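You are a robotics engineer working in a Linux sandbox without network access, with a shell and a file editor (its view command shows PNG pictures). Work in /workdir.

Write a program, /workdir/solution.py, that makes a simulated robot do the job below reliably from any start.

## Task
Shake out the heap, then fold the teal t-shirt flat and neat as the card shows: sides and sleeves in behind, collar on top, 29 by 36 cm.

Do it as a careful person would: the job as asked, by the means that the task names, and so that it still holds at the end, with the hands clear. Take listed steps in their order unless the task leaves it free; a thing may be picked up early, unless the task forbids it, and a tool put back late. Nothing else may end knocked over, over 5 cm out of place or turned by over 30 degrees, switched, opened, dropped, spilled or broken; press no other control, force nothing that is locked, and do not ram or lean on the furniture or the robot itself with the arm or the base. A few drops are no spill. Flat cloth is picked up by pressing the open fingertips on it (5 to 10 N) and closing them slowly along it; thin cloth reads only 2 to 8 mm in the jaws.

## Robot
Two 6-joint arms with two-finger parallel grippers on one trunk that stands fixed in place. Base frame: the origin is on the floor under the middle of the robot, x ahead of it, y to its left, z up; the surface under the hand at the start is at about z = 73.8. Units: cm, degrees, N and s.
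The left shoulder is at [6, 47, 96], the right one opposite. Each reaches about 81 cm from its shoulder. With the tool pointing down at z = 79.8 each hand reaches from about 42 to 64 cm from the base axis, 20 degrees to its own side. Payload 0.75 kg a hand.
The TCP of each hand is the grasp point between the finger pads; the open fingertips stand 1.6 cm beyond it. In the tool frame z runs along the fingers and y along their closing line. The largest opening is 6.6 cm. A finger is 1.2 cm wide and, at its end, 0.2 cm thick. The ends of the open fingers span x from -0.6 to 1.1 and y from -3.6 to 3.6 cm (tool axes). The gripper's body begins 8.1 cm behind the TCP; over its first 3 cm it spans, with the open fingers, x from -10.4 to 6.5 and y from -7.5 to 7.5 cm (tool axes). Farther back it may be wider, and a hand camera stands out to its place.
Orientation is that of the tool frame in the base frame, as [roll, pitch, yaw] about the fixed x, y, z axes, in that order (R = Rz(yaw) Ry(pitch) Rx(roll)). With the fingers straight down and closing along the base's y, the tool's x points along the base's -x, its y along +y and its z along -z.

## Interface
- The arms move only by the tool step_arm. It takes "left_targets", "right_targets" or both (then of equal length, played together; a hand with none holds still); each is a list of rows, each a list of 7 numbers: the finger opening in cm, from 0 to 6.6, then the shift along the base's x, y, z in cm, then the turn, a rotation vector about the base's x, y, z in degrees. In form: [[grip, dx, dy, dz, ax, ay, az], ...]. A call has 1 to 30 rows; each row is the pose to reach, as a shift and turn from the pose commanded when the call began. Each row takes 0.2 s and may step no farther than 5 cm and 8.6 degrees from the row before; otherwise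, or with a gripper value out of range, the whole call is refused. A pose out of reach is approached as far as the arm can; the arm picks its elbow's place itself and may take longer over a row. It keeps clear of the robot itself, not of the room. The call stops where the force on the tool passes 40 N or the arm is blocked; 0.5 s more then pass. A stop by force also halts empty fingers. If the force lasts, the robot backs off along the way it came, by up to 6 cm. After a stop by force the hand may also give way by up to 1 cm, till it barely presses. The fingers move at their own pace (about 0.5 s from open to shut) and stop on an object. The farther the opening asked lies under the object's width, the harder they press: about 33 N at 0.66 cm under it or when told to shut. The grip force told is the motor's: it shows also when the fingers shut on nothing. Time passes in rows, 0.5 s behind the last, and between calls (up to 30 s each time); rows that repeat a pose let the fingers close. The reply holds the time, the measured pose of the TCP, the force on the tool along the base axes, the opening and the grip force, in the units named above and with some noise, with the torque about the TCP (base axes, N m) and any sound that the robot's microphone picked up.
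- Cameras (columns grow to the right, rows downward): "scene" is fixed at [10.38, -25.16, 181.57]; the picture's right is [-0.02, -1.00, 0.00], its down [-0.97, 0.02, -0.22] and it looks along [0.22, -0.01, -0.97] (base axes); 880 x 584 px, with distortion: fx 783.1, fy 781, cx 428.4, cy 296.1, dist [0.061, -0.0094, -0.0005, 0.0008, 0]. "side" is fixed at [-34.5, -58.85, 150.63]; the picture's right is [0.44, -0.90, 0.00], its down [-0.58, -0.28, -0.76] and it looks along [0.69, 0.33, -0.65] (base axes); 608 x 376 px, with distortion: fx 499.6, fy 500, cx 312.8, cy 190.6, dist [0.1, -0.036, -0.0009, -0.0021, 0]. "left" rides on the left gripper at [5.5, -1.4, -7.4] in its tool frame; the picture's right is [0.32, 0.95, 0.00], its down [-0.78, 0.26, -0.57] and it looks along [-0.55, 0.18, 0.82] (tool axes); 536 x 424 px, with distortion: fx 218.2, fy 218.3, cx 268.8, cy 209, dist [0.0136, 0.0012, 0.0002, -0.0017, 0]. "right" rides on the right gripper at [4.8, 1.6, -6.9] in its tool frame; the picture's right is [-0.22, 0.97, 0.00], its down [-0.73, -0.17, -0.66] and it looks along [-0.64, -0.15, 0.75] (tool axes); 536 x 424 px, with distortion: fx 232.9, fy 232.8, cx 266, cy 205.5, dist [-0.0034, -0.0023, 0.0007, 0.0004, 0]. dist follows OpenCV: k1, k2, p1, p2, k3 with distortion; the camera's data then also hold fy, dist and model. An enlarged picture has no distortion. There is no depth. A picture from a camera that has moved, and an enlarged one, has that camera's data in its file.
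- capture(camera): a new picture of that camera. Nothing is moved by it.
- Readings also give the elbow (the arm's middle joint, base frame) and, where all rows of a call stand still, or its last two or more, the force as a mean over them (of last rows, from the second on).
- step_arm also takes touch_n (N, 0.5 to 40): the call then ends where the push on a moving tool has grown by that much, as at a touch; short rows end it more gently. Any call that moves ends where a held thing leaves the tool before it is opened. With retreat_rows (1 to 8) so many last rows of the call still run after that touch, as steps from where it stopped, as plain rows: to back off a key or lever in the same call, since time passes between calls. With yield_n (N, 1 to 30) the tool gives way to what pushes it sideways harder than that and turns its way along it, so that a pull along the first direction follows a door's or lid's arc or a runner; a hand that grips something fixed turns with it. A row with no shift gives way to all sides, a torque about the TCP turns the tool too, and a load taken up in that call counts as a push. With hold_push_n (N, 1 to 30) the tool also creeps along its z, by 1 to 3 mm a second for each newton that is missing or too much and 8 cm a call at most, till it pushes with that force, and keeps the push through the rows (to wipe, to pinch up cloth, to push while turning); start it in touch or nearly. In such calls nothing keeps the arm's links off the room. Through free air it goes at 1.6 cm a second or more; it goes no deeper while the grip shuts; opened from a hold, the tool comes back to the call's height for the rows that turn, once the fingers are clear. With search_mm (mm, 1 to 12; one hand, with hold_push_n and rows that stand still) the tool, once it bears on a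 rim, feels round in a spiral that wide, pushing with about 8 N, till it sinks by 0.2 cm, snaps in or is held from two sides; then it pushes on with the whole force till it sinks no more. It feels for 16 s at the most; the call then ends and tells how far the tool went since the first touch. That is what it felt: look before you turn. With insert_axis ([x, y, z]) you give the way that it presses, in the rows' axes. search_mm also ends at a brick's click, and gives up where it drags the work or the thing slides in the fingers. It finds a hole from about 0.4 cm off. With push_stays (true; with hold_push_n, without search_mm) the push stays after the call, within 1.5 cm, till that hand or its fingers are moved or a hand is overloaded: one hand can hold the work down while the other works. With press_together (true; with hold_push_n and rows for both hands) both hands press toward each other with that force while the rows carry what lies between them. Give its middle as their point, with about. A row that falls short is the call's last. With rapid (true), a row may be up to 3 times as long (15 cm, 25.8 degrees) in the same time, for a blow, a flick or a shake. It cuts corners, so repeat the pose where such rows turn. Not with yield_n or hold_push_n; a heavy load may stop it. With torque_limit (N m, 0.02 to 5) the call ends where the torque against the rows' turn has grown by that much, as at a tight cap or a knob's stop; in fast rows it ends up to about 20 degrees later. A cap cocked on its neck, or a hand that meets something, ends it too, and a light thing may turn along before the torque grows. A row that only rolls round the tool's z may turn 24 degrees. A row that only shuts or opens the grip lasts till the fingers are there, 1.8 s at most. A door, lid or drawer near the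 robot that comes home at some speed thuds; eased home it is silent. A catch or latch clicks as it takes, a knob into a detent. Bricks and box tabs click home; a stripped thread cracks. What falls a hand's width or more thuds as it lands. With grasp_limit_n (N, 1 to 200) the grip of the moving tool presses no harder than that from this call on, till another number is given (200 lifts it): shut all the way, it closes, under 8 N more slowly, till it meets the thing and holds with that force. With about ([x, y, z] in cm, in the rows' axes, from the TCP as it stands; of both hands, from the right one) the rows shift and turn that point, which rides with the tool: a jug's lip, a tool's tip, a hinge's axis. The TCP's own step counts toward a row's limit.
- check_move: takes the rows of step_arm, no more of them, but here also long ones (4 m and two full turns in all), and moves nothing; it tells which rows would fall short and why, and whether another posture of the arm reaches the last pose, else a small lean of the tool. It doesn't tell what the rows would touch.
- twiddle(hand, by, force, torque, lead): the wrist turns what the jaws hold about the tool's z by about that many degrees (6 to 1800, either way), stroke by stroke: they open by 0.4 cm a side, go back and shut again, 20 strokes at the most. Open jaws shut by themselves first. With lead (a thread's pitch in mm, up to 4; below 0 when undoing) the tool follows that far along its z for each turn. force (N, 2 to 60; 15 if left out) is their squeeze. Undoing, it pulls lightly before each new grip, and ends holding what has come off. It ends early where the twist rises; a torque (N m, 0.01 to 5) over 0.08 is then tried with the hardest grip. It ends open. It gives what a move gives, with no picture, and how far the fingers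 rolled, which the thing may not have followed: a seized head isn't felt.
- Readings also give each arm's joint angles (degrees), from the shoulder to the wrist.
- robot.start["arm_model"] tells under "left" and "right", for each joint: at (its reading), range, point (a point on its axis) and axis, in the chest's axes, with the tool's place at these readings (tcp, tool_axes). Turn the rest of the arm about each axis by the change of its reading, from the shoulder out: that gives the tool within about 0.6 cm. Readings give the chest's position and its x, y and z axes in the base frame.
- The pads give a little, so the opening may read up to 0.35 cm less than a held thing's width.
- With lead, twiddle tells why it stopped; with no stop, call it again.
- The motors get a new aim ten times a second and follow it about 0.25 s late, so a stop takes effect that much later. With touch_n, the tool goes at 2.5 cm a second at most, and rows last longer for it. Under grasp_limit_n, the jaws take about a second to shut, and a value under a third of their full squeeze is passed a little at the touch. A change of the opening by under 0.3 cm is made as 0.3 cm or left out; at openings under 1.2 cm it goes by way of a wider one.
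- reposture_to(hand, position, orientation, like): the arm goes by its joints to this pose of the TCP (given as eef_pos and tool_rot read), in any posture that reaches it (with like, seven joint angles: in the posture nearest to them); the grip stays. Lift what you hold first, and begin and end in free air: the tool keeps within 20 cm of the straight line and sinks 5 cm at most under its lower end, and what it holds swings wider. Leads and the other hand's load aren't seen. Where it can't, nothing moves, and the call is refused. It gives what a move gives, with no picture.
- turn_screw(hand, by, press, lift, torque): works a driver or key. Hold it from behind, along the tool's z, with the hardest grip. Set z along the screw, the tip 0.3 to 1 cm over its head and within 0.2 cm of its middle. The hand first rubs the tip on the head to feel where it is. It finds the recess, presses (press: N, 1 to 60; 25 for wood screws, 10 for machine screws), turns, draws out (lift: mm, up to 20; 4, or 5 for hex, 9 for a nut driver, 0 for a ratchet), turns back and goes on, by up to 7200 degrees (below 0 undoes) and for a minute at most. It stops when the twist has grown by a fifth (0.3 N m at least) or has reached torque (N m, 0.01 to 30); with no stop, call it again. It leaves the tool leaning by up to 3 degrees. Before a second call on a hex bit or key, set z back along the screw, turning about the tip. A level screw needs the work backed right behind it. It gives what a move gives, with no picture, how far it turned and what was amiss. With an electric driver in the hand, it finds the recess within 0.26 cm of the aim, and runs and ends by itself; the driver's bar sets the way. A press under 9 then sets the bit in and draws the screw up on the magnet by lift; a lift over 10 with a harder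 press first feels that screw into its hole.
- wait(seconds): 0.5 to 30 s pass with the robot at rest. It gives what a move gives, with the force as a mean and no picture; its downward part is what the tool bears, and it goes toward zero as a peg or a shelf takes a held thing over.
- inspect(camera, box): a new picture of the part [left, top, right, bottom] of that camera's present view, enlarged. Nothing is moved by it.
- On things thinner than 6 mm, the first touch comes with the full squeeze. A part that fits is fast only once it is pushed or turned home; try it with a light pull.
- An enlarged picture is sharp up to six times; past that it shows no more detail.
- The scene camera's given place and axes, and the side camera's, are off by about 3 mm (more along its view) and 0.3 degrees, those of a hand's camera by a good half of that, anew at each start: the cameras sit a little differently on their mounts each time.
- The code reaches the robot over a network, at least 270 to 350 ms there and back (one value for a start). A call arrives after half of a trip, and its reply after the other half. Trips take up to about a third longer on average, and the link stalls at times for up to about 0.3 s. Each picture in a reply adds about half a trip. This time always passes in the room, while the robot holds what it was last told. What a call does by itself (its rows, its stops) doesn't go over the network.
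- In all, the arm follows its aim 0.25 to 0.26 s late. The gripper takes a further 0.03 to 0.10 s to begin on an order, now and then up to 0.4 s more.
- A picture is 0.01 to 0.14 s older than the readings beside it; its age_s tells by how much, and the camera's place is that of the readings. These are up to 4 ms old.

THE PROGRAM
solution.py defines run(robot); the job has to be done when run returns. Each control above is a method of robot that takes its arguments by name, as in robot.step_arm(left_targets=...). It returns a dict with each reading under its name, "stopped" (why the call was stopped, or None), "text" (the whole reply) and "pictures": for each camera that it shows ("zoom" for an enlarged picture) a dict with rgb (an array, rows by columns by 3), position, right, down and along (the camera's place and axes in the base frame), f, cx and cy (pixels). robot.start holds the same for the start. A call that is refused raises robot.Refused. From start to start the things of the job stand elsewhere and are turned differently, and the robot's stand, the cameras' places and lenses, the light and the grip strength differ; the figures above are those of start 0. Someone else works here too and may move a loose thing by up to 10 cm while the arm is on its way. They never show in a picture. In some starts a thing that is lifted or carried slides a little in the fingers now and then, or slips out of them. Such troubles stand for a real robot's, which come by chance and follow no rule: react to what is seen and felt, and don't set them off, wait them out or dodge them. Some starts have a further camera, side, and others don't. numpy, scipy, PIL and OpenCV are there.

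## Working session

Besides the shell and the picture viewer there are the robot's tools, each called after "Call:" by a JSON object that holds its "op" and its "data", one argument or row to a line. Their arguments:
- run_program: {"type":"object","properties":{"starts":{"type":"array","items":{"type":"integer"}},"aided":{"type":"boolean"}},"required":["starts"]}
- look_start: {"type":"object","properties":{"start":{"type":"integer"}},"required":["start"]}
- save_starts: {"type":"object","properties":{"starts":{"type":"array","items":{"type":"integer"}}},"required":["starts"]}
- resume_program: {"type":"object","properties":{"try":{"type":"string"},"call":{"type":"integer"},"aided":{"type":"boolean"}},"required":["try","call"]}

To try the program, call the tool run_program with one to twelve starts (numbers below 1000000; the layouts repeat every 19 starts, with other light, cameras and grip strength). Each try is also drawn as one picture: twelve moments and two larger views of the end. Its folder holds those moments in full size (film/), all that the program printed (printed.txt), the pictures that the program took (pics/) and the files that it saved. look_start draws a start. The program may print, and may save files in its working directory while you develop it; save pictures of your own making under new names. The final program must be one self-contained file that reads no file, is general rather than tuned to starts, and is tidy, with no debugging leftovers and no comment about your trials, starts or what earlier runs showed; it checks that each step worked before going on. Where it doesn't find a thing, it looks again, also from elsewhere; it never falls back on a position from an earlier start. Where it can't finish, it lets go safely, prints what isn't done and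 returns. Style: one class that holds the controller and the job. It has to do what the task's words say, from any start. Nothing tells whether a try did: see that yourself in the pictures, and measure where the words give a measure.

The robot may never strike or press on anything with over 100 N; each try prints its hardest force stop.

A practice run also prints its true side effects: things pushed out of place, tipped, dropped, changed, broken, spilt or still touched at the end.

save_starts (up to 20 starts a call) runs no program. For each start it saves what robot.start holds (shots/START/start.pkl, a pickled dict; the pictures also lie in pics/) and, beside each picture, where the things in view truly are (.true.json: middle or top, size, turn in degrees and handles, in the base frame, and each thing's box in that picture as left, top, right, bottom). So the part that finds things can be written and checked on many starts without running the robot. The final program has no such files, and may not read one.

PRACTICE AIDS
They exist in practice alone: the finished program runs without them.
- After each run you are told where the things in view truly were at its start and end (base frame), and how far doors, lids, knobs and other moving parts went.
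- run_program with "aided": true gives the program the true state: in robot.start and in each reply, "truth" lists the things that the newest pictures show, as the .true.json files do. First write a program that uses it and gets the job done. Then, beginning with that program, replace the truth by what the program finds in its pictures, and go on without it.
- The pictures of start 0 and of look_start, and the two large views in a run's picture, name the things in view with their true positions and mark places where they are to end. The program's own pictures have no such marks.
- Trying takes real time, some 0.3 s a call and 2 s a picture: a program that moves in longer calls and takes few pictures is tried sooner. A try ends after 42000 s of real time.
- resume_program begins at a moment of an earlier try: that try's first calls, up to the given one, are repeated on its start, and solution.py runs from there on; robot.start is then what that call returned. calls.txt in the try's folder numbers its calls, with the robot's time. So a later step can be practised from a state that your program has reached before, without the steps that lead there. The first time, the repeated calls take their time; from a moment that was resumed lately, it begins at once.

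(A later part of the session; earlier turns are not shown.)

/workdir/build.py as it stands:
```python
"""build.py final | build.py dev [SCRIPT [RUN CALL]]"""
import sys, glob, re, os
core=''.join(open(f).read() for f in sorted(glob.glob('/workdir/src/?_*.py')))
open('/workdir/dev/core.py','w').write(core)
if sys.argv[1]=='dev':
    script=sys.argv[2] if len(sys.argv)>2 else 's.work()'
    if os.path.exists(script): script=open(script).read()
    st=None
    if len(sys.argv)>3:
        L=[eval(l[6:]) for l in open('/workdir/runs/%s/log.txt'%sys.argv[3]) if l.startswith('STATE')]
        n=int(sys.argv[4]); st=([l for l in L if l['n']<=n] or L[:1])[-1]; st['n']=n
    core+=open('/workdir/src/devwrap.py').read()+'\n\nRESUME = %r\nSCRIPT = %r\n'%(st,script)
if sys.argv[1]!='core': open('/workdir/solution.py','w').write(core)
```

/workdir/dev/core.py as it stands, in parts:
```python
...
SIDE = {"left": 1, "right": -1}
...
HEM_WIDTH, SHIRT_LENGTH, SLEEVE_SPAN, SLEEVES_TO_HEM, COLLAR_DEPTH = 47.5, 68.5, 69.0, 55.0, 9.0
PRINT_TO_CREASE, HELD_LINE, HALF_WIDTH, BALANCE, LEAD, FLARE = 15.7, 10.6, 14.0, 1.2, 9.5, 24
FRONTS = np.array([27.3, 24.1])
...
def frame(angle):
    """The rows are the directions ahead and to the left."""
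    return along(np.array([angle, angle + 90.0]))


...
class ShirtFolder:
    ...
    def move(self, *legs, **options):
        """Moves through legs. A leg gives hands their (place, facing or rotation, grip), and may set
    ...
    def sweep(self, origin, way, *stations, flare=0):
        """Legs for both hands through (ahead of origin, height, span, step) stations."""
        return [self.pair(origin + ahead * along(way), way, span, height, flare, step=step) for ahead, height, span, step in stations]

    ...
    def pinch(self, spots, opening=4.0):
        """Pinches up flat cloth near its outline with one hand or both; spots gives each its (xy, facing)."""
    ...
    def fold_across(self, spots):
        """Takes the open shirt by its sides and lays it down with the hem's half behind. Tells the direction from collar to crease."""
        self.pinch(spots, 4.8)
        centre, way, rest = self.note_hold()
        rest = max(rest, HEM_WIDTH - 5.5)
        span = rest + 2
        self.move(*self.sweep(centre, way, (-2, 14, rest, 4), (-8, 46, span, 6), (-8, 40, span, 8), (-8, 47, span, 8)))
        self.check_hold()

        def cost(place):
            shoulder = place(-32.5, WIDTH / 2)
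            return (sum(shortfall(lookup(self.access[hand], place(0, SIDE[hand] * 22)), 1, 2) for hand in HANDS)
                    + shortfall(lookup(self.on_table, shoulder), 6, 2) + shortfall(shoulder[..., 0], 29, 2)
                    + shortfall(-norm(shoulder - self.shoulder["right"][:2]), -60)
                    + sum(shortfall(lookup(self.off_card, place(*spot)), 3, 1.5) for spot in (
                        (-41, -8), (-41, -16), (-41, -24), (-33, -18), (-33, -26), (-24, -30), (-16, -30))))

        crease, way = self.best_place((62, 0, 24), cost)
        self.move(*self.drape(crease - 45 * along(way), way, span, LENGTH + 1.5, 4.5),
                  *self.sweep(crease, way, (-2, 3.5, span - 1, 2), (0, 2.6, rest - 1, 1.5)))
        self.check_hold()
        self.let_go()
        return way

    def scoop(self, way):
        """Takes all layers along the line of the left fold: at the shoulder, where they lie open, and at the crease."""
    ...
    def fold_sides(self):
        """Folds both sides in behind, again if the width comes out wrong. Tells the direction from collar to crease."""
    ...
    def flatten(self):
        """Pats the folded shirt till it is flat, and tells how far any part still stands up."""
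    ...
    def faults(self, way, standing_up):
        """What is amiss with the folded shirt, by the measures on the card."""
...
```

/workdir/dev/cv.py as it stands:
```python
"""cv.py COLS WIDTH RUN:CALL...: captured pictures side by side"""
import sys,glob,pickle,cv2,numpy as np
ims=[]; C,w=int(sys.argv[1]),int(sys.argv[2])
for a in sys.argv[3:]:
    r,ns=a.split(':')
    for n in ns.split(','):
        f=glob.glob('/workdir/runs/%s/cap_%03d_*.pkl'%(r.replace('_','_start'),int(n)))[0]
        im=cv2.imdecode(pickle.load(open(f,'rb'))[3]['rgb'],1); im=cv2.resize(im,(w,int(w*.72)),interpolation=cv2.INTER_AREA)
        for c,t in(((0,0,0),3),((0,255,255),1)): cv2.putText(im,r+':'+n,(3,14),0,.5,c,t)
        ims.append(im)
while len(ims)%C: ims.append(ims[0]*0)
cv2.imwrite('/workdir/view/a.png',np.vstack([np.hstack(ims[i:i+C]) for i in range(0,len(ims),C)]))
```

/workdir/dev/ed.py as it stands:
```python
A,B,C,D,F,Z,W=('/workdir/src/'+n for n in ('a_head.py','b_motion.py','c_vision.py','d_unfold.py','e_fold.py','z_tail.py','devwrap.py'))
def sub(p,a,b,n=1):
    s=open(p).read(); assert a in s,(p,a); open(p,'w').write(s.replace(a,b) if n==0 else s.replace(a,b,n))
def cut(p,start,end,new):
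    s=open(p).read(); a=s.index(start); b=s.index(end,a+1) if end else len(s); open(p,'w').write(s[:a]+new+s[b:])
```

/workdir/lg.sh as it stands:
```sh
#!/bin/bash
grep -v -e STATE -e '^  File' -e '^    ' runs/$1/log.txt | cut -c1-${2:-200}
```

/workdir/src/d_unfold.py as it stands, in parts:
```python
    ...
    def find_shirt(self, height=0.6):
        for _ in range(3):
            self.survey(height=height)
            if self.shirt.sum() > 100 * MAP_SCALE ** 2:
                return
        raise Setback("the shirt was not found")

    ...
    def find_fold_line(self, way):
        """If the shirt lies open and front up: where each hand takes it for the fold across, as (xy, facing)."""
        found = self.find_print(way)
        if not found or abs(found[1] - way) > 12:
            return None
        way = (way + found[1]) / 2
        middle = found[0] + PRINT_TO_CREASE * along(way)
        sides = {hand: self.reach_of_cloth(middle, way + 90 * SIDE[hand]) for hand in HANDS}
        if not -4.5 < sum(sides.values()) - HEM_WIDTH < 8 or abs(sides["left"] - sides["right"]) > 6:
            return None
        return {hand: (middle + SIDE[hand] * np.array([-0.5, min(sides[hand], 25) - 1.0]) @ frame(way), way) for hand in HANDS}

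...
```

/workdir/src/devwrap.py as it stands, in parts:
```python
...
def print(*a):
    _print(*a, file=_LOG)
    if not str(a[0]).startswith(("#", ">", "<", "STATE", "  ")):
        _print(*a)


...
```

```bash
cd /workdir; ./lg.sh 059_start49 190 | grep -e step_arm -e "EX" -e "^V" -e note_hold| head -60; ls runs/059_start49 | grep cap_ | tr '\n' ' '; python3 dev/cv.py 4 470 059_49:110,128,131,134,135,140,141,146,147,152,158,159
```

```text
#100 step_arm 3/7 t=218.9 | l [59.6 17.3 80.0] e[-0.6 0.2 1.1] F[0.8 -0.6 1.2] w4.80 g0 | r [67.0 -25.3 78.9] e[-0.3 0.7 0.1] F[1.0 -0.4 0.1] w4.75 g0
#103 step_arm 5/14 t=221.8 | l [59.6 17.7 77.0] e[-0.8 0.1 1.1] F[-1.1 -0.6 0.2] w4.80 g0 | r [66.3 -25.6 75.6] e[-0.6 0.8 -0.2] F[-0.6 -1.1 2.3] w4.75 g0
#104 step_arm 18/32 t=224.2 | l [61.0 17.7 75.1] e[0.6 0.1 -1.9] F[-7.7 4.9 7.9] w4.83 g2 | r [67.2 -26.0 75.4] e[0.4 0.4 -0.3] F[-4.3 -1.7 5.6] w4.75 g0
#105 step_arm 39/71 t=228.5 | l [61.4 17.4 75.0] e[0.4 -0.3 -0.1] F[1.7 -2.6 4.8] w0.42 g4 | r [67.4 -25.8 75.3] e[0.2 0.2 -0.1] F[-0.7 0.5 4.2] w0.42 g4
#106 step_arm 17/89 t=230.5 | l [60.7 17.8 77.6] e[-0.7 0.4 -2.4] F[3.0 -2.2 -2.4] w0.22 g33 | r [66.9 -26.1 78.0] e[-0.5 -0.3 -2.3] F[4.7 2.7 -2.4] w0.29 g32
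< note_hold [[64.4, -4.2], 7.93, 43.57]
#107 step_arm 24/112 t=233.9 | l [53.3 17.0 119.9] e[-0.0 -0.3 -0.3] F[-3.8 1.4 -4.0] w0.22 g34 | r [60.3 -27.8 118.7] e[0.7 0.1 -1.5] F[-2.5 -0.4 -1.5] w0.29 g33
#108 step_arm 49/161 t=240.4 | l [58.1 18.2 75.6] e[-0.3 -0.0 -0.2] F[-5.2 1.9 3.3] w0.22 g33 | r [71.8 -22.8 75.6] e[0.2 -0.5 -0.2] F[3.1 1.4 7.6] w0.27 g33
#109 step_arm 26/187 t=245.0 | l [49.1 44.6 116.2] e[1.1 0.6 -1.0] F[0.7 0.5 -2.4] w6.58 g0 | r [49.2 -53.0 115.9] e[1.2 -1.0 -1.3] F[0.0 -0.7 -0.5] w6.59 g0
#113 step_arm 3/194 t=252.0 | l [62.5 7.9 78.1] e[-0.2 0.7 -0.5] F[-0.5 0.8 1.1] w4.67 g0 | r [36.6 -5.3 79.1] e[0.5 -0.8 -0.1] F[-0.1 1.3 0.8] w6.59 g0
#116 step_arm 9/205 t=255.3 | l [61.7 7.5 75.1] e[-0.2 0.6 -0.5] F[-1.9 2.1 1.3] w4.38 g0 | r [35.2 -4.7 76.1] e[0.2 -0.8 -0.1] F[-0.7 0.8 1.1] w6.59 g0
#117 step_arm 24/229 t=257.8 | l [62.6 6.5 74.8] e[0.7 -0.3 -0.3] F[-4.1 3.3 4.7] w4.37 g0 | r [34.8 -4.1 75.2] e[-0.1 -0.2 -0.9] F[-2.3 -3.5 9.5] w6.59 g0
#120 step_arm 41/280 t=262.4 | l [62.4 5.7 74.7] e[0.4 0.1 -0.0] F[-3.9 4.2 5.8] w0.46 g6 | r [37.6 -2.4 75.4] e[-0.4 0.4 0.5] F[-0.6 -0.1 5.9] w0.62 g7
#121 step_arm 17/297 t=263.9 | l [61.8 5.7 77.0] e[-0.6 -0.0 -2.6] F[4.6 -3.3 -2.8] w0.45 g5 | r [37.7 -3.3 78.6] e[0.1 -0.8 -1.7] F[0.2 -0.2 -2.5] w0.53 g4
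#122 step_arm 15/313 t=265.4 | l [61.5 5.7 76.9] e[-0.9 -0.0 -2.8] F[4.3 -2.8 -2.0] w0.38 g14 | r [37.7 -3.2 78.9] e[0.1 -0.8 -1.4] F[0.2 -0.3 -1.2] w0.46 g11
#123 step_arm 12/324 t=267.0 | l [61.4 5.7 76.8] e[-1.0 -0.0 -2.9] F[0.3 -0.6 -2.3] w0.34 g33 | r [37.8 -3.0 79.0] e[0.2 -0.6 -1.4] F[2.5 3.2 -1.9] w0.40 g33
< note_hold [[49.98, 1.65], -71.8, 26.13]
#126 step_arm 25/355 t=271.0 | l [63.7 4.9 104.8] e[-0.3 -1.4 -3.3] F[-0.3 -1.2 -1.8] w0.34 g32 | r [37.1 -3.0 106.9] e[1.2 -0.0 -1.3] F[3.1 1.6 -1.3] w0.40 g33
V A 126
#127 step_arm 56/411 t=277.1 | l [58.5 3.2 103.2] e[-0.7 -0.8 -0.3] F[-0.8 -0.7 0.6] w0.32 g33 | r [61.4 -25.1 100.4] e[0.0 0.6 0.1] F[0.6 1.1 0.6] w0.38 g33
#130 step_arm 24/447 t=280.4 | l [47.5 3.5 86.8] e[-0.5 -0.9 -0.4] F[-1.5 0.3 -0.1] w0.32 g33 | r [51.9 -25.1 86.0] e[0.0 0.3 -1.1] F[3.3 3.3 -1.3] w0.38 g33
#133 step_arm 33/493 t=284.3 | l [31.3 4.0 75.6] e[-0.0 -0.5 -0.6] F[3.4 -6.6 1.2] w0.34 g33 | r [36.9 -24.4 76.1] e[0.2 -0.0 -0.1] F[1.1 3.9 -0.2] w0.38 g32
   EX [-0.58 -0.08]
#137 step_arm 27/548 t=288.1 | l [44.0 3.8 97.6] e[-0.5 -0.7 -0.6] F[-3.0 2.2 -1.1] w0.32 g33 | r [43.7 -24.9 97.3] e[0.2 0.2 -0.9] F[-0.1 1.1 -1.2] w0.38 g33
V B 137
#138 step_arm 51/599 t=294.0 | l [58.7 2.4 102.6] e[-0.4 -0.6 -0.9] F[-5.1 2.7 -1.8] w0.32 g33 | r [62.0 -24.7 100.2] e[0.6 0.0 -0.1] F[0.5 1.1 0.7] w0.38 g33
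#139 step_arm 42/641 t=297.9 | l [31.4 3.3 75.6] e[0.2 -0.2 -0.6] F[3.6 -3.0 3.8] w0.32 g33 | r [36.9 -23.7 76.2] e[0.2 -0.3 0.0] F[1.8 2.2 -0.7] w0.38 g33
   EX [ 0.88 -0.02]
#143 step_arm 24/686 t=301.4 | l [44.3 3.7 97.4] e[-0.2 -0.8 -0.8] F[-2.4 2.3 -1.2] w0.32 g33 | r [43.6 -24.8 97.2] e[0.1 0.3 -1.0] F[0.5 1.9 -1.1] w0.38 g33
V C 143
#144 step_arm 51/736 t=307.2 | l [58.5 2.9 102.8] e[-0.7 -1.1 -0.7] F[0.1 -1.0 -1.1] w0.32 g33 | r [61.8 -25.0 100.2] e[0.4 0.7 -0.0] F[-0.1 0.5 1.0] w0.38 g33
#145 step_arm 42/778 t=311.1 | l [31.3 4.1 75.6] e[0.0 -0.4 -0.6] F[4.0 -4.8 2.1] w0.32 g34 | r [36.8 -24.0 76.2] e[0.1 0.3 0.0] F[1.2 4.2 -1.0] w0.38 g33
   EX [0.46 0.16]
#149 step_arm 26/826 t=314.8 | l [44.0 3.5 97.3] e[-0.5 -1.1 -0.9] F[-0.6 -0.2 0.3] w0.32 g33 | r [43.5 -25.1 97.3] e[0.0 0.0 -0.9] F[-0.2 1.0 -1.9] w0.38 g34
V D 149
#150 step_arm 52/879 t=320.6 | l [58.7 2.9 102.8] e[-0.5 -1.1 -0.7] F[-1.9 0.4 -0.9] w0.32 g33 | r [61.6 -25.5 100.0] e[0.2 0.2 -0.3] F[1.7 1.4 0.3] w0.38 g33
#151 step_arm 48/927 t=324.7 | l [27.5 4.3 75.7] e[0.2 -0.4 -0.5] F[2.9 -5.1 3.7] w0.32 g33 | r [32.8 -24.1 76.3] e[0.1 0.1 0.1] F[1.5 3.8 -0.7] w0.38 g33
   EX [2.38 1.98]
#155 step_arm 28/978 t=328.4 | l [44.3 3.8 97.6] e[-0.2 -0.7 -0.6] F[-3.3 3.7 -2.5] w0.32 g33 | r [43.5 -25.1 98.2] e[0.0 -0.0 0.0] F[-2.1 -0.1 -1.2] w0.38 g33
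V E 155
#156 step_arm 60/1038 t=334.1 | l [58.6 3.0 102.8] e[-0.6 -1.0 -0.7] F[1.1 -2.0 -0.5] w0.32 g33 | r [61.8 -25.5 100.5] e[0.4 0.2 0.2] F[0.3 1.3 0.5] w0.38 g33
#157 step_arm 48/1086 t=337.9 | l [31.4 4.2 75.6] e[0.1 -0.3 -0.6] F[3.5 -5.1 3.5] w0.32 g33 | r [37.2 -24.3 76.3] e[0.5 0.1 0.2] F[1.8 3.2 -0.2] w0.38 g33
   EX [1.74 1.54]
cap_097_scene.pkl cap_098_left.pkl cap_099_right.pkl cap_101_left.pkl cap_102_right.pkl cap_110_scene.pkl cap_111_left.pkl cap_112_right.pkl cap_114_left.pkl cap_115_right.pkl cap_118_left.pkl cap_119_right.pkl cap_124_left.pkl cap_125_right.pkl cap_128_zoom.pkl cap_129_right.pkl cap_131_zoom.pkl cap_132_right.pkl cap_134_scene.pkl cap_135_zoom.pkl cap_136_right.pkl cap_140_scene.pkl cap_141_zoom.pkl cap_142_right.pkl cap_146_scene.pkl cap_147_zoom.pkl cap_148_right.pkl cap_152_scene.pkl cap_153_zoom.pkl cap_154_right.pkl cap_158_scene.pkl cap_159_zoom.pkl cap_160_right.pkl 
```

View /workdir/view/a.png

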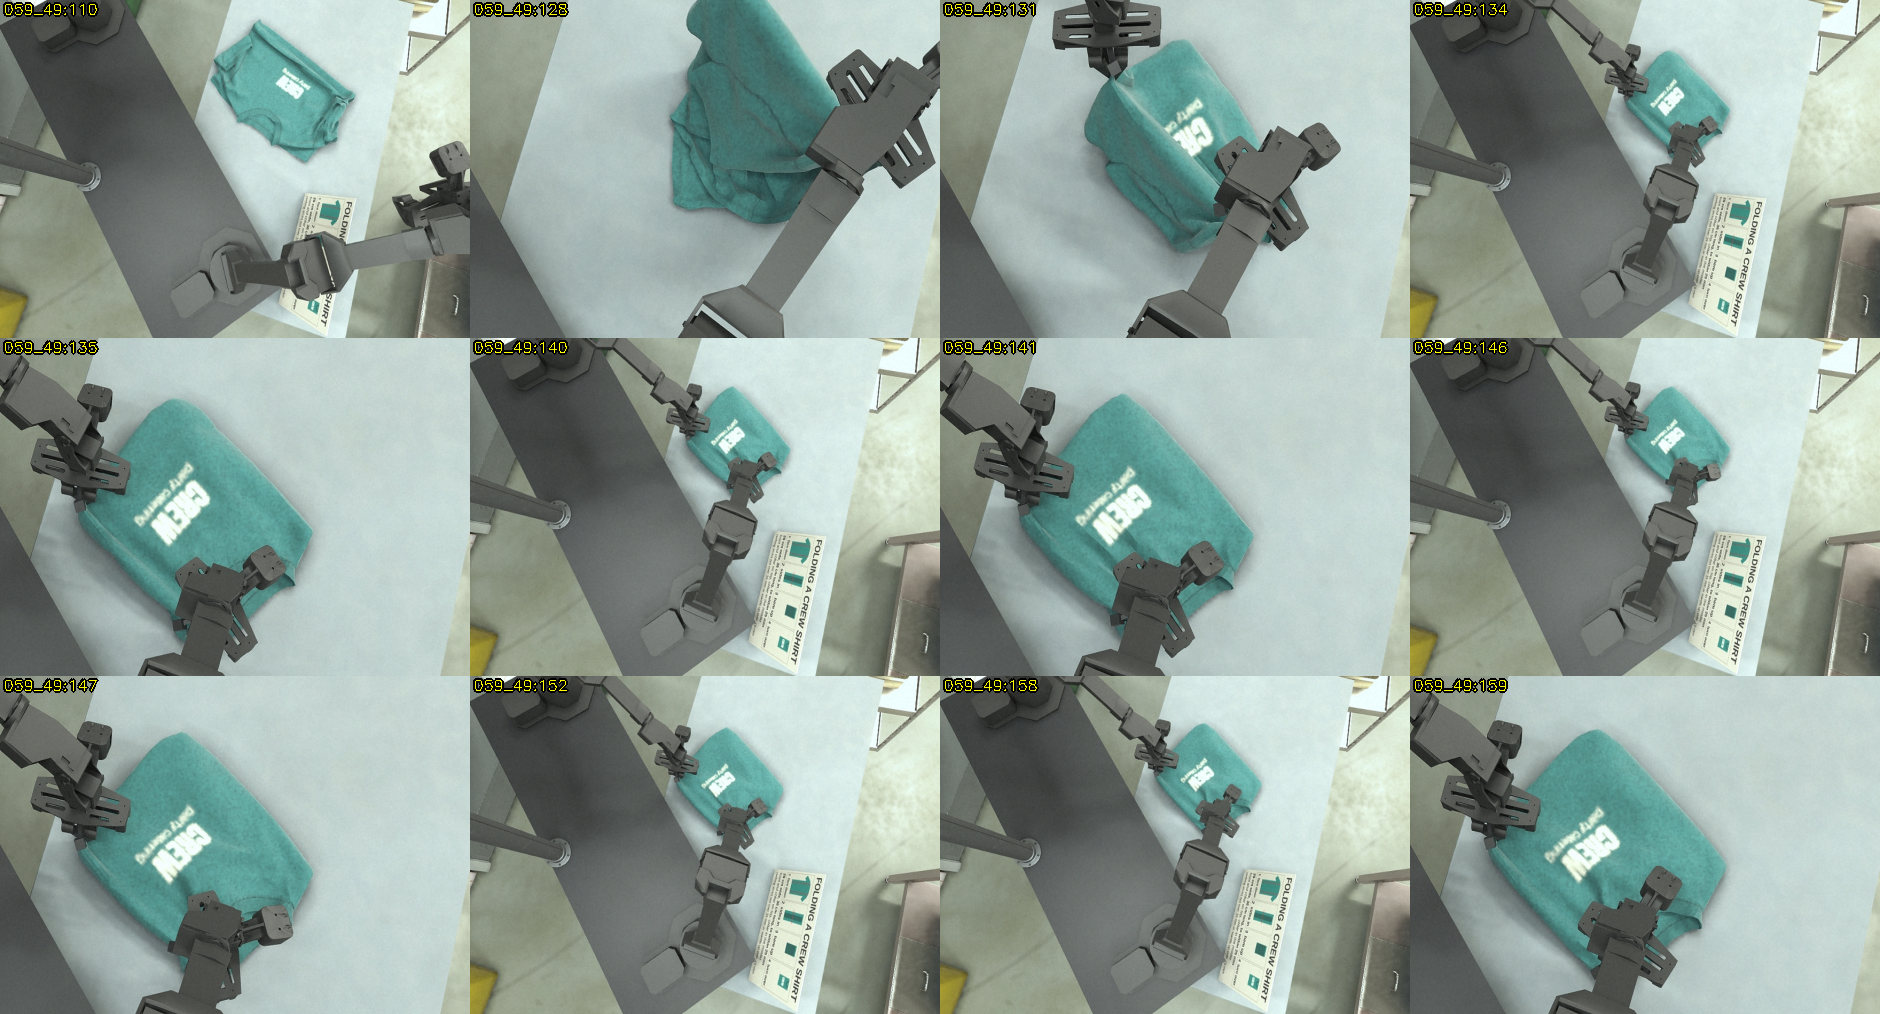

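```bash
cd /workdir; python3 dev/cv.py 4 470 059_49:129,132,136,142,148,154,160,153; python3 - <<'E'
import cv2,numpy as np
a=cv2.imread('/workdir/view/a.png'); b=cv2.resize(cv2.imread('/workdir/runs/059_start49/dbg_112.jpg')[90:330,130:430],(750,600),interpolation=cv2.INTER_CUBIC)
c=cv2.resize(cv2.imread('/workdir/runs/058_start49/dbg_114.jpg')[90:330,130:430],(750,600),interpolation=cv2.INTER_CUBIC)
cv2.imwrite('/workdir/view/a.png',np.vstack([a,np.hstack([b,c,np.zeros((600,380,3),np.uint8)])]))
E
```

```text
(no output)
```

View /workdir/view/a.png

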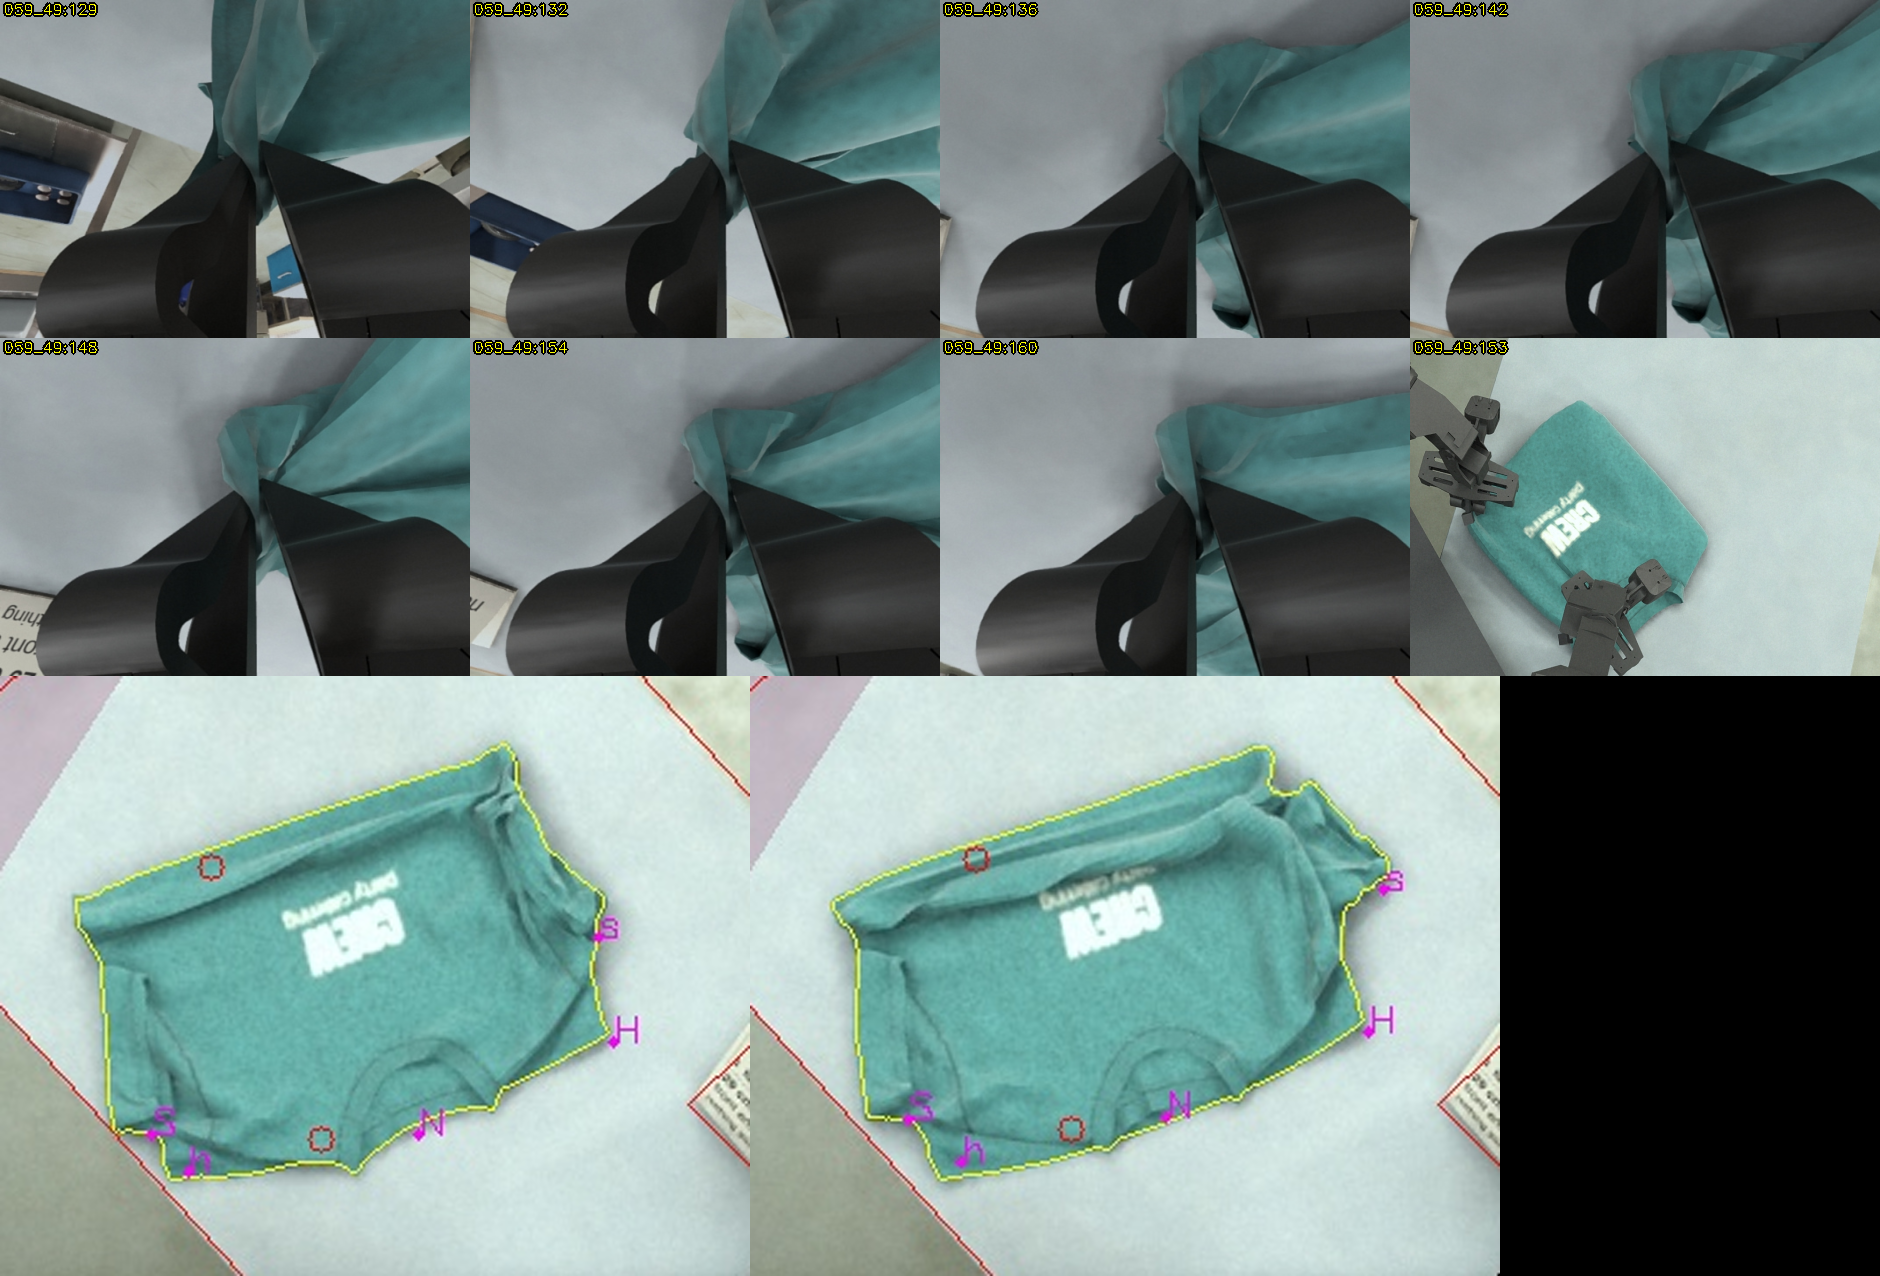

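```bash
cd /workdir; for r in 057_start57 057_start58 044_start9 044_start17; do ./lg.sh $r 170 | awk '/^> fold_across/,/^> look_closely/' | grep -v -e "^#[0-9]* \(left\|right\)" -e "^> pinch"; done; python3 dev/cv.py 4 470 057_57:107,108,116 057_58:96,97,103 057_62:91,92 056_49:101,102 057_55:214,215
```

```text
> fold_across {'left': [[59.42, 12.34], -81.0], 'right': [[66.63, -26.81], 99.0]}
#106 step_arm 5/4038 t=233.9 | l [59.1 13.3 80.0] e[-0.1 0.1 -0.2] F[1.1 -0.4 0.1] w3.55 g0 | r [65.9 -28.0 79.7] e[-0.4 -0.3 -0.5] F[-0.7 -0.2 1.0] w3.55 g0
< offset_seen [0.0, 0.4]
< offset_seen [0.4, 0.6]
#109 step_arm 22/4063 t=236.4 | l [59.0 13.7 76.9] e[-0.3 0.1 -0.3] F[-0.4 -0.2 1.6] w3.55 g0 | r [66.1 -27.5 76.3] e[-0.6 -0.4 -0.9] F[-4.1 -0.5 1.5] w3.55 g0
#110 step_arm 70/4133 t=238.9 | l [59.4 13.5 76.8] e[0.1 -0.1 -0.1] F[-4.5 3.2 6.4] w3.51 g0 | r [67.3 -26.7 76.2] e[0.6 0.4 -0.1] F[-4.2 -1.7 6.8] w3.55 g0
#111 step_arm 136/4269 t=243.6 | l [59.7 13.3 76.8] e[0.3 -0.2 -0.0] F[-1.2 0.3 6.6] w0.43 g5 | r [67.3 -26.3 76.2] e[0.1 0.4 -0.0] F[-1.9 0.3 7.4] w0.00 g22
#112 step_arm 52/4322 t=245.6 | l [59.1 13.6 79.3] e[-0.6 0.3 -2.5] F[0.8 -0.3 0.4] w0.35 g3 | r [66.7 -26.4 78.7] e[-0.6 -0.1 -2.5] F[1.6 0.3 0.6] w0.00 g22 !! stopped i
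#113 step_arm 33/4355 t=247.1 | l [59.1 13.6 79.3] e[-0.0 -0.0 0.0] F[-2.5 -0.2 0.1] w0.31 g12
#114 step_arm 31/4385 t=248.7 | l [59.1 13.6 79.3] e[-0.0 -0.0 0.0] F[-1.3 1.1 0.3] w0.27 g28
> look_closely right [66.63, -26.81]
> fold_across {'left': [[59.6, 14.25], -78.5], 'right': [[68.71, -25.53], 101.5]}
#95 step_arm 2/2909 t=190.9 | l [59.1 14.8 79.2] e[-0.4 -0.2 -0.2] F[0.5 -0.7 1.7] w3.48 g0 | r [67.7 -26.1 78.6] e[-0.3 0.0 -0.7] F[-1.5 0.4 0.9] w3.50 g0
< offset_seen [-0.2, 0.0]
< offset_seen [0.2, 0.4]
#98 step_arm 7/2918 t=193.4 | l [58.9 14.9 76.0] e[-0.4 -0.1 -0.3] F[0.0 -0.6 1.2] w3.48 g0 | r [67.6 -26.1 75.3] e[-0.7 -0.4 -1.0] F[-3.3 -1.6 2.3] w3.50 g0
#99 step_arm 38/2955 t=195.8 | l [59.3 14.6 75.5] e[0.1 -0.4 -0.5] F[-4.0 2.1 6.7] w3.45 g0 | r [69.0 -25.4 75.2] e[0.7 0.3 -0.1] F[-5.2 -1.0 6.2] w3.50 g1
#100 step_arm 65/3020 t=199.8 | l [59.7 14.6 75.5] e[0.4 -0.0 -0.1] F[1.9 0.3 7.4] w0.00 g20 | r [69.1 -24.9 75.1] e[0.1 0.5 -0.1] F[0.1 0.1 3.9] w0.25 g26
#101 step_arm 26/3046 t=201.3 | l [59.0 14.9 77.9] e[-0.8 0.3 -2.6] F[2.0 -1.3 -1.6] w0.00 g20 | r [68.5 -25.1 77.6] e[-0.6 -0.2 -2.5] F[5.4 1.0 -1.9] w0.25 g26
> look_closely left [59.6, 14.25]
> fold_across {'left': [[62.14, 16.11], -82.25], 'right': [[69.0, -26.86], 97.75]}
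#127 step_arm 2/3828 t=290.6 | l [61.7 17.0 79.0] e[-0.2 0.1 0.0] F[-0.4 0.3 0.7] w3.50 g0 | r [67.8 -27.4 78.8] e[-0.5 0.1 -0.2] F[1.8 0.7 0.9] w3.50 g0
< offset_seen [-0.6, 0.0]
< offset_seen [0.0, -0.4]
#130 step_arm 6/3835 t=293.4 | l [61.1 17.3 75.9] e[-0.2 0.3 -0.1] F[-0.8 -0.6 1.4] w3.50 g0 | r [67.7 -27.8 75.8] e[-0.6 0.1 -0.3] F[-4.6 -1.9 5.1] w3.50 g0
#131 step_arm 29/3864 t=295.9 | l [61.8 16.3 74.8] e[0.6 -0.7 -1.1] F[-3.7 1.6 5.1] w3.50 g0 | r [68.5 -27.6 75.8] e[0.2 0.2 0.0] F[-4.7 -0.9 6.9] w3.50 g0
#132 step_arm 41/3905 t=300.1 | l [61.9 15.7 74.8] e[0.1 -0.5 0.0] F[-0.1 0.2 4.3] w0.20 g33 | r [68.8 -27.3 75.7] e[0.2 0.3 -0.1] F[0.0 1.0 5.5] w0.00 g26
#133 step_arm 11/3916 t=301.6 | l [61.3 15.9 77.5] e[-0.6 0.2 -2.3] F[3.7 -2.4 -2.6] w0.20 g33 | r [68.2 -27.7 78.3] e[-0.5 -0.4 -2.4] F[3.8 0.8 -1.6] w0.00 g26
> look_closely right [69.0, -26.86]
> fold_across {'left': [[61.51, 15.34], -82.25], 'right': [[68.06, -25.35], 97.75]}
#97 step_arm 2/2992 t=189.6 | l [61.2 16.1 78.9] e[-0.1 -0.0 -0.3] F[0.0 -0.9 1.1] w3.50 g0 | r [67.0 -26.1 78.5] e[-0.5 -0.0 -0.6] F[0.2 0.4 1.3] w3.50 g0
< offset_seen [-0.4, -0.2]
< offset_seen [-1.0, 1.4]
#100 step_arm 8/3002 t=191.9 | l [60.9 16.2 76.0] e[0.0 0.3 -0.3] F[1.7 -0.3 0.8] w3.50 g0 | r [65.9 -24.8 75.4] e[-0.6 -0.2 -0.7] F[-1.7 -0.3 0.3] w3.50 g0
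#101 step_arm 27/3029 t=194.3 | l [61.1 15.7 75.5] e[0.3 -0.3 -0.5] F[-4.2 2.1 6.0] w3.50 g0 | r [66.9 -24.4 75.2] e[0.4 0.2 -0.2] F[-3.9 -1.7 5.6] w3.50 g0
#102 step_arm 43/3073 t=198.2 | l [61.4 15.5 75.4] e[0.3 -0.2 -0.1] F[1.8 -0.2 4.5] w0.20 g33 | r [67.2 -24.4 75.2] e[0.2 0.1 -0.1] F[-0.7 0.0 6.5] w0.45 g4
#103 step_arm 21/3093 t=200.1 | l [60.6 15.6 77.9] e[-0.8 0.1 -2.5] F[2.4 -1.1 0.2] w0.20 g33 | r [66.6 -24.6 77.7] e[-0.6 -0.2 -2.5] F[-0.2 -1.1 1.6] w0.00 g26 !! stoppe
> look_closely right [68.06, -25.35]
```

View /workdir/view/a.png

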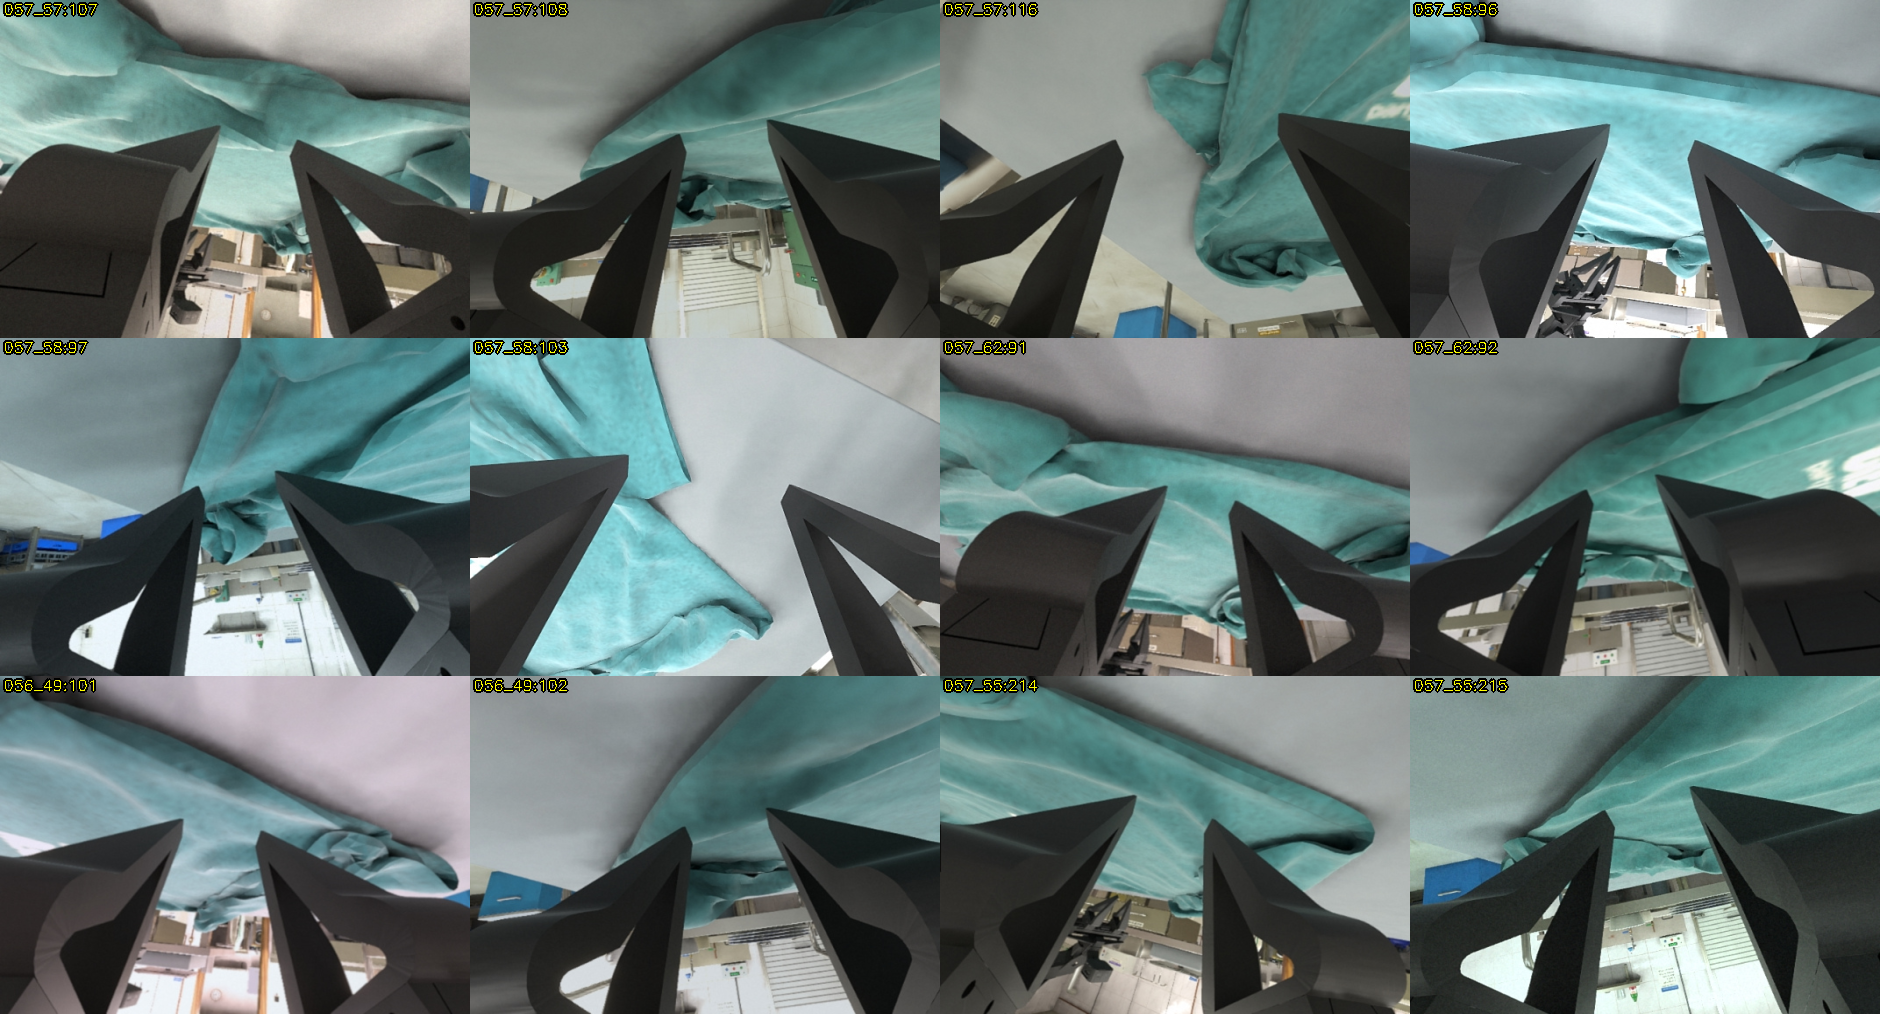

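```bash
cd /workdir; cat > /tmp/e.py <<'E'
import sys; sys.path.insert(0,'/workdir/dev')
from ed import *
sub(D,"min(sides[hand], 25) - 1.0]) @ frame(way), way) for","min(sides[hand], 25) - 1.5]) @ frame(way), way - 90 * SIDE[hand]) for")
sub(F,"self.pinch(spots, 4.8)","self.pinch(spots, 4.6)")
sub(F,'''        rest = max(rest, HEM_WIDTH - 5.5)
        span = rest + 2
        self.move(*self.sweep(centre, way, (-2, 14, rest, 4),''','''        rest = max(rest, HEM_WIDTH - 6.5)
        span = rest + 4
        self.move(*self.sweep(centre, way, (-2, 14, rest + 1, 4),''')
sub(F,"(0, 2.6, rest - 1, 1.5)))","(0, 2.6, rest + 0.5, 1.5)))")
sub(A,"15.7, 10.6,","15.7, 10.8,")
E
python3 /tmp/e.py; cat > dev/s_a.py <<'E'
s.find_shirt(); spots = s.find_fold_line(8.0)
s.scoop(s.fold_across(spots)); f = s.faults(s.fold_sides(), s.flatten())
print("END", f, round(s.truth["top_z"] - s.table, 1), round(s.reading["clock"]))
E
python3 build.py dev dev/s_a.py 056_start49 96
cat > dev/dbg.py <<'E'
"""dbg.py RUN [cols width]: all survey maps of one run"""
import glob,cv2,sys,numpy as np
C,w=(int(sys.argv[2]),int(sys.argv[3])) if len(sys.argv)>2 else (3,600)
f=sorted(glob.glob('/workdir/runs/%s/dbg_*.jpg'%sys.argv[1])); ims=[cv2.resize(cv2.imread(x)[60:350,50:450],(w,int(w*.725)),interpolation=cv2.INTER_AREA) for x in f]
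for im,x in zip(ims,f): cv2.putText(im,x[-7:-4],(3,16),0,.6,(0,255,255),2)
while len(ims)%C: ims.append(ims[0]*0)
cv2.imwrite('/workdir/view/a.png',np.vstack([np.hstack(ims[i:i+C]) for i in range(0,len(ims),C)]))
E
```

```text
(no output)
```

Call:
{"op": "resume_program", "data": {
  "try": "056_start49",
  "call": 96,
  "aided": true
}}

```text
start 49: the program ran to its end; ended at 345 s after 66 calls; force stops 0; side effects: none; picture: runs/060_start49/film.png
truly, at the start (base frame, cm): teal t-shirt middle [36.4, -8.0, 78.5], its own corners (two of the hem, then the upper outer ends) [[39.0, -16.8, 73.3], [38.7, -13.7, 73.3], [45.9, -11.4, 75.7], [44.7, -11.1, 73.3]], the middle of its top edge [35.2, -5.2, 81.9], 10% lying open
truly, at the end (base frame, cm): teal t-shirt middle [42.0, -7.3, 74.4], its own corners (two of the hem, then the upper outer ends) [[53.2, -20.7, 73.3], [49.4, -21.0, 73.3], [47.2, -9.1, 74.1], [39.1, -11.1, 73.3]], the middle of its top edge [47.9, -22.4, 74.7], 27% lying open; folding card middle [30.9, -59.3, 83.0], turned -139.0 degrees
END ['it is 33.7 cm long'] 3.9 343
```

```bash
cd /workdir; ./lg.sh 060_start49 190 | grep -e "^#10[5-9] step" -e "^< \(exc\|meas\|flat\|note\)" -e GRIP -e "^> pat"; python3 dev/dbg.py 060_start49
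```

```text
#105 step_arm 45/87 t=227.8 | l [61.7 15.8 74.8] e[0.2 -0.2 -0.1] F[3.5 -1.2 5.1] w0.50 g6 | r [67.4 -25.9 75.6] e[0.4 -0.2 -0.0] F[-1.4 0.4 5.9] w0.42 g4
#106 step_arm 19/106 t=229.8 | l [61.0 16.1 77.2] e[-0.7 0.2 -2.6] F[0.6 0.5 -2.5] w0.24 g33 | r [66.7 -26.0 78.1] e[-0.7 -0.2 -2.5] F[4.2 0.8 -2.5] w0.30 g32
< note_hold [[64.53, -5.0], 7.81, 42.1]
#107 step_arm 27/133 t=233.3 | l [53.3 16.2 118.9] e[-0.2 -0.5 -1.3] F[-1.9 -0.1 -3.0] w0.22 g34 | r [59.7 -28.5 119.7] e[-0.0 0.5 -0.5] F[-3.7 -0.4 -2.6] w0.29 g33
#108 step_arm 58/191 t=240.0 | l [57.7 17.7 75.7] e[-0.7 -0.6 -0.1] F[-4.2 1.3 2.6] w0.22 g33 | r [71.7 -22.6 75.7] e[0.2 -0.4 -0.1] F[0.2 0.3 5.6] w0.29 g33
#109 step_arm 29/220 t=244.1 | l [48.4 43.9 116.0] e[0.4 -0.1 -1.2] F[1.2 0.7 -2.2] w6.59 g0 | r [48.5 -52.3 116.7] e[0.5 -0.3 -0.5] F[-4.4 0.4 -1.8] w6.59 g0
  GRIP 1.2 [[-0.6, -0.9, -0.4], [3.3, 1.3, -0.7]] [0.35, 0.38]
< note_hold [[49.21, 1.06], -71.83, 25.79]
< excess_ahead [-1.64, 0.96]
< excess_ahead [-0.32, 0.58]
> pat . .
< flatten 1.3
< measure [29.31, 33.66, -0.15, 0.34]
```

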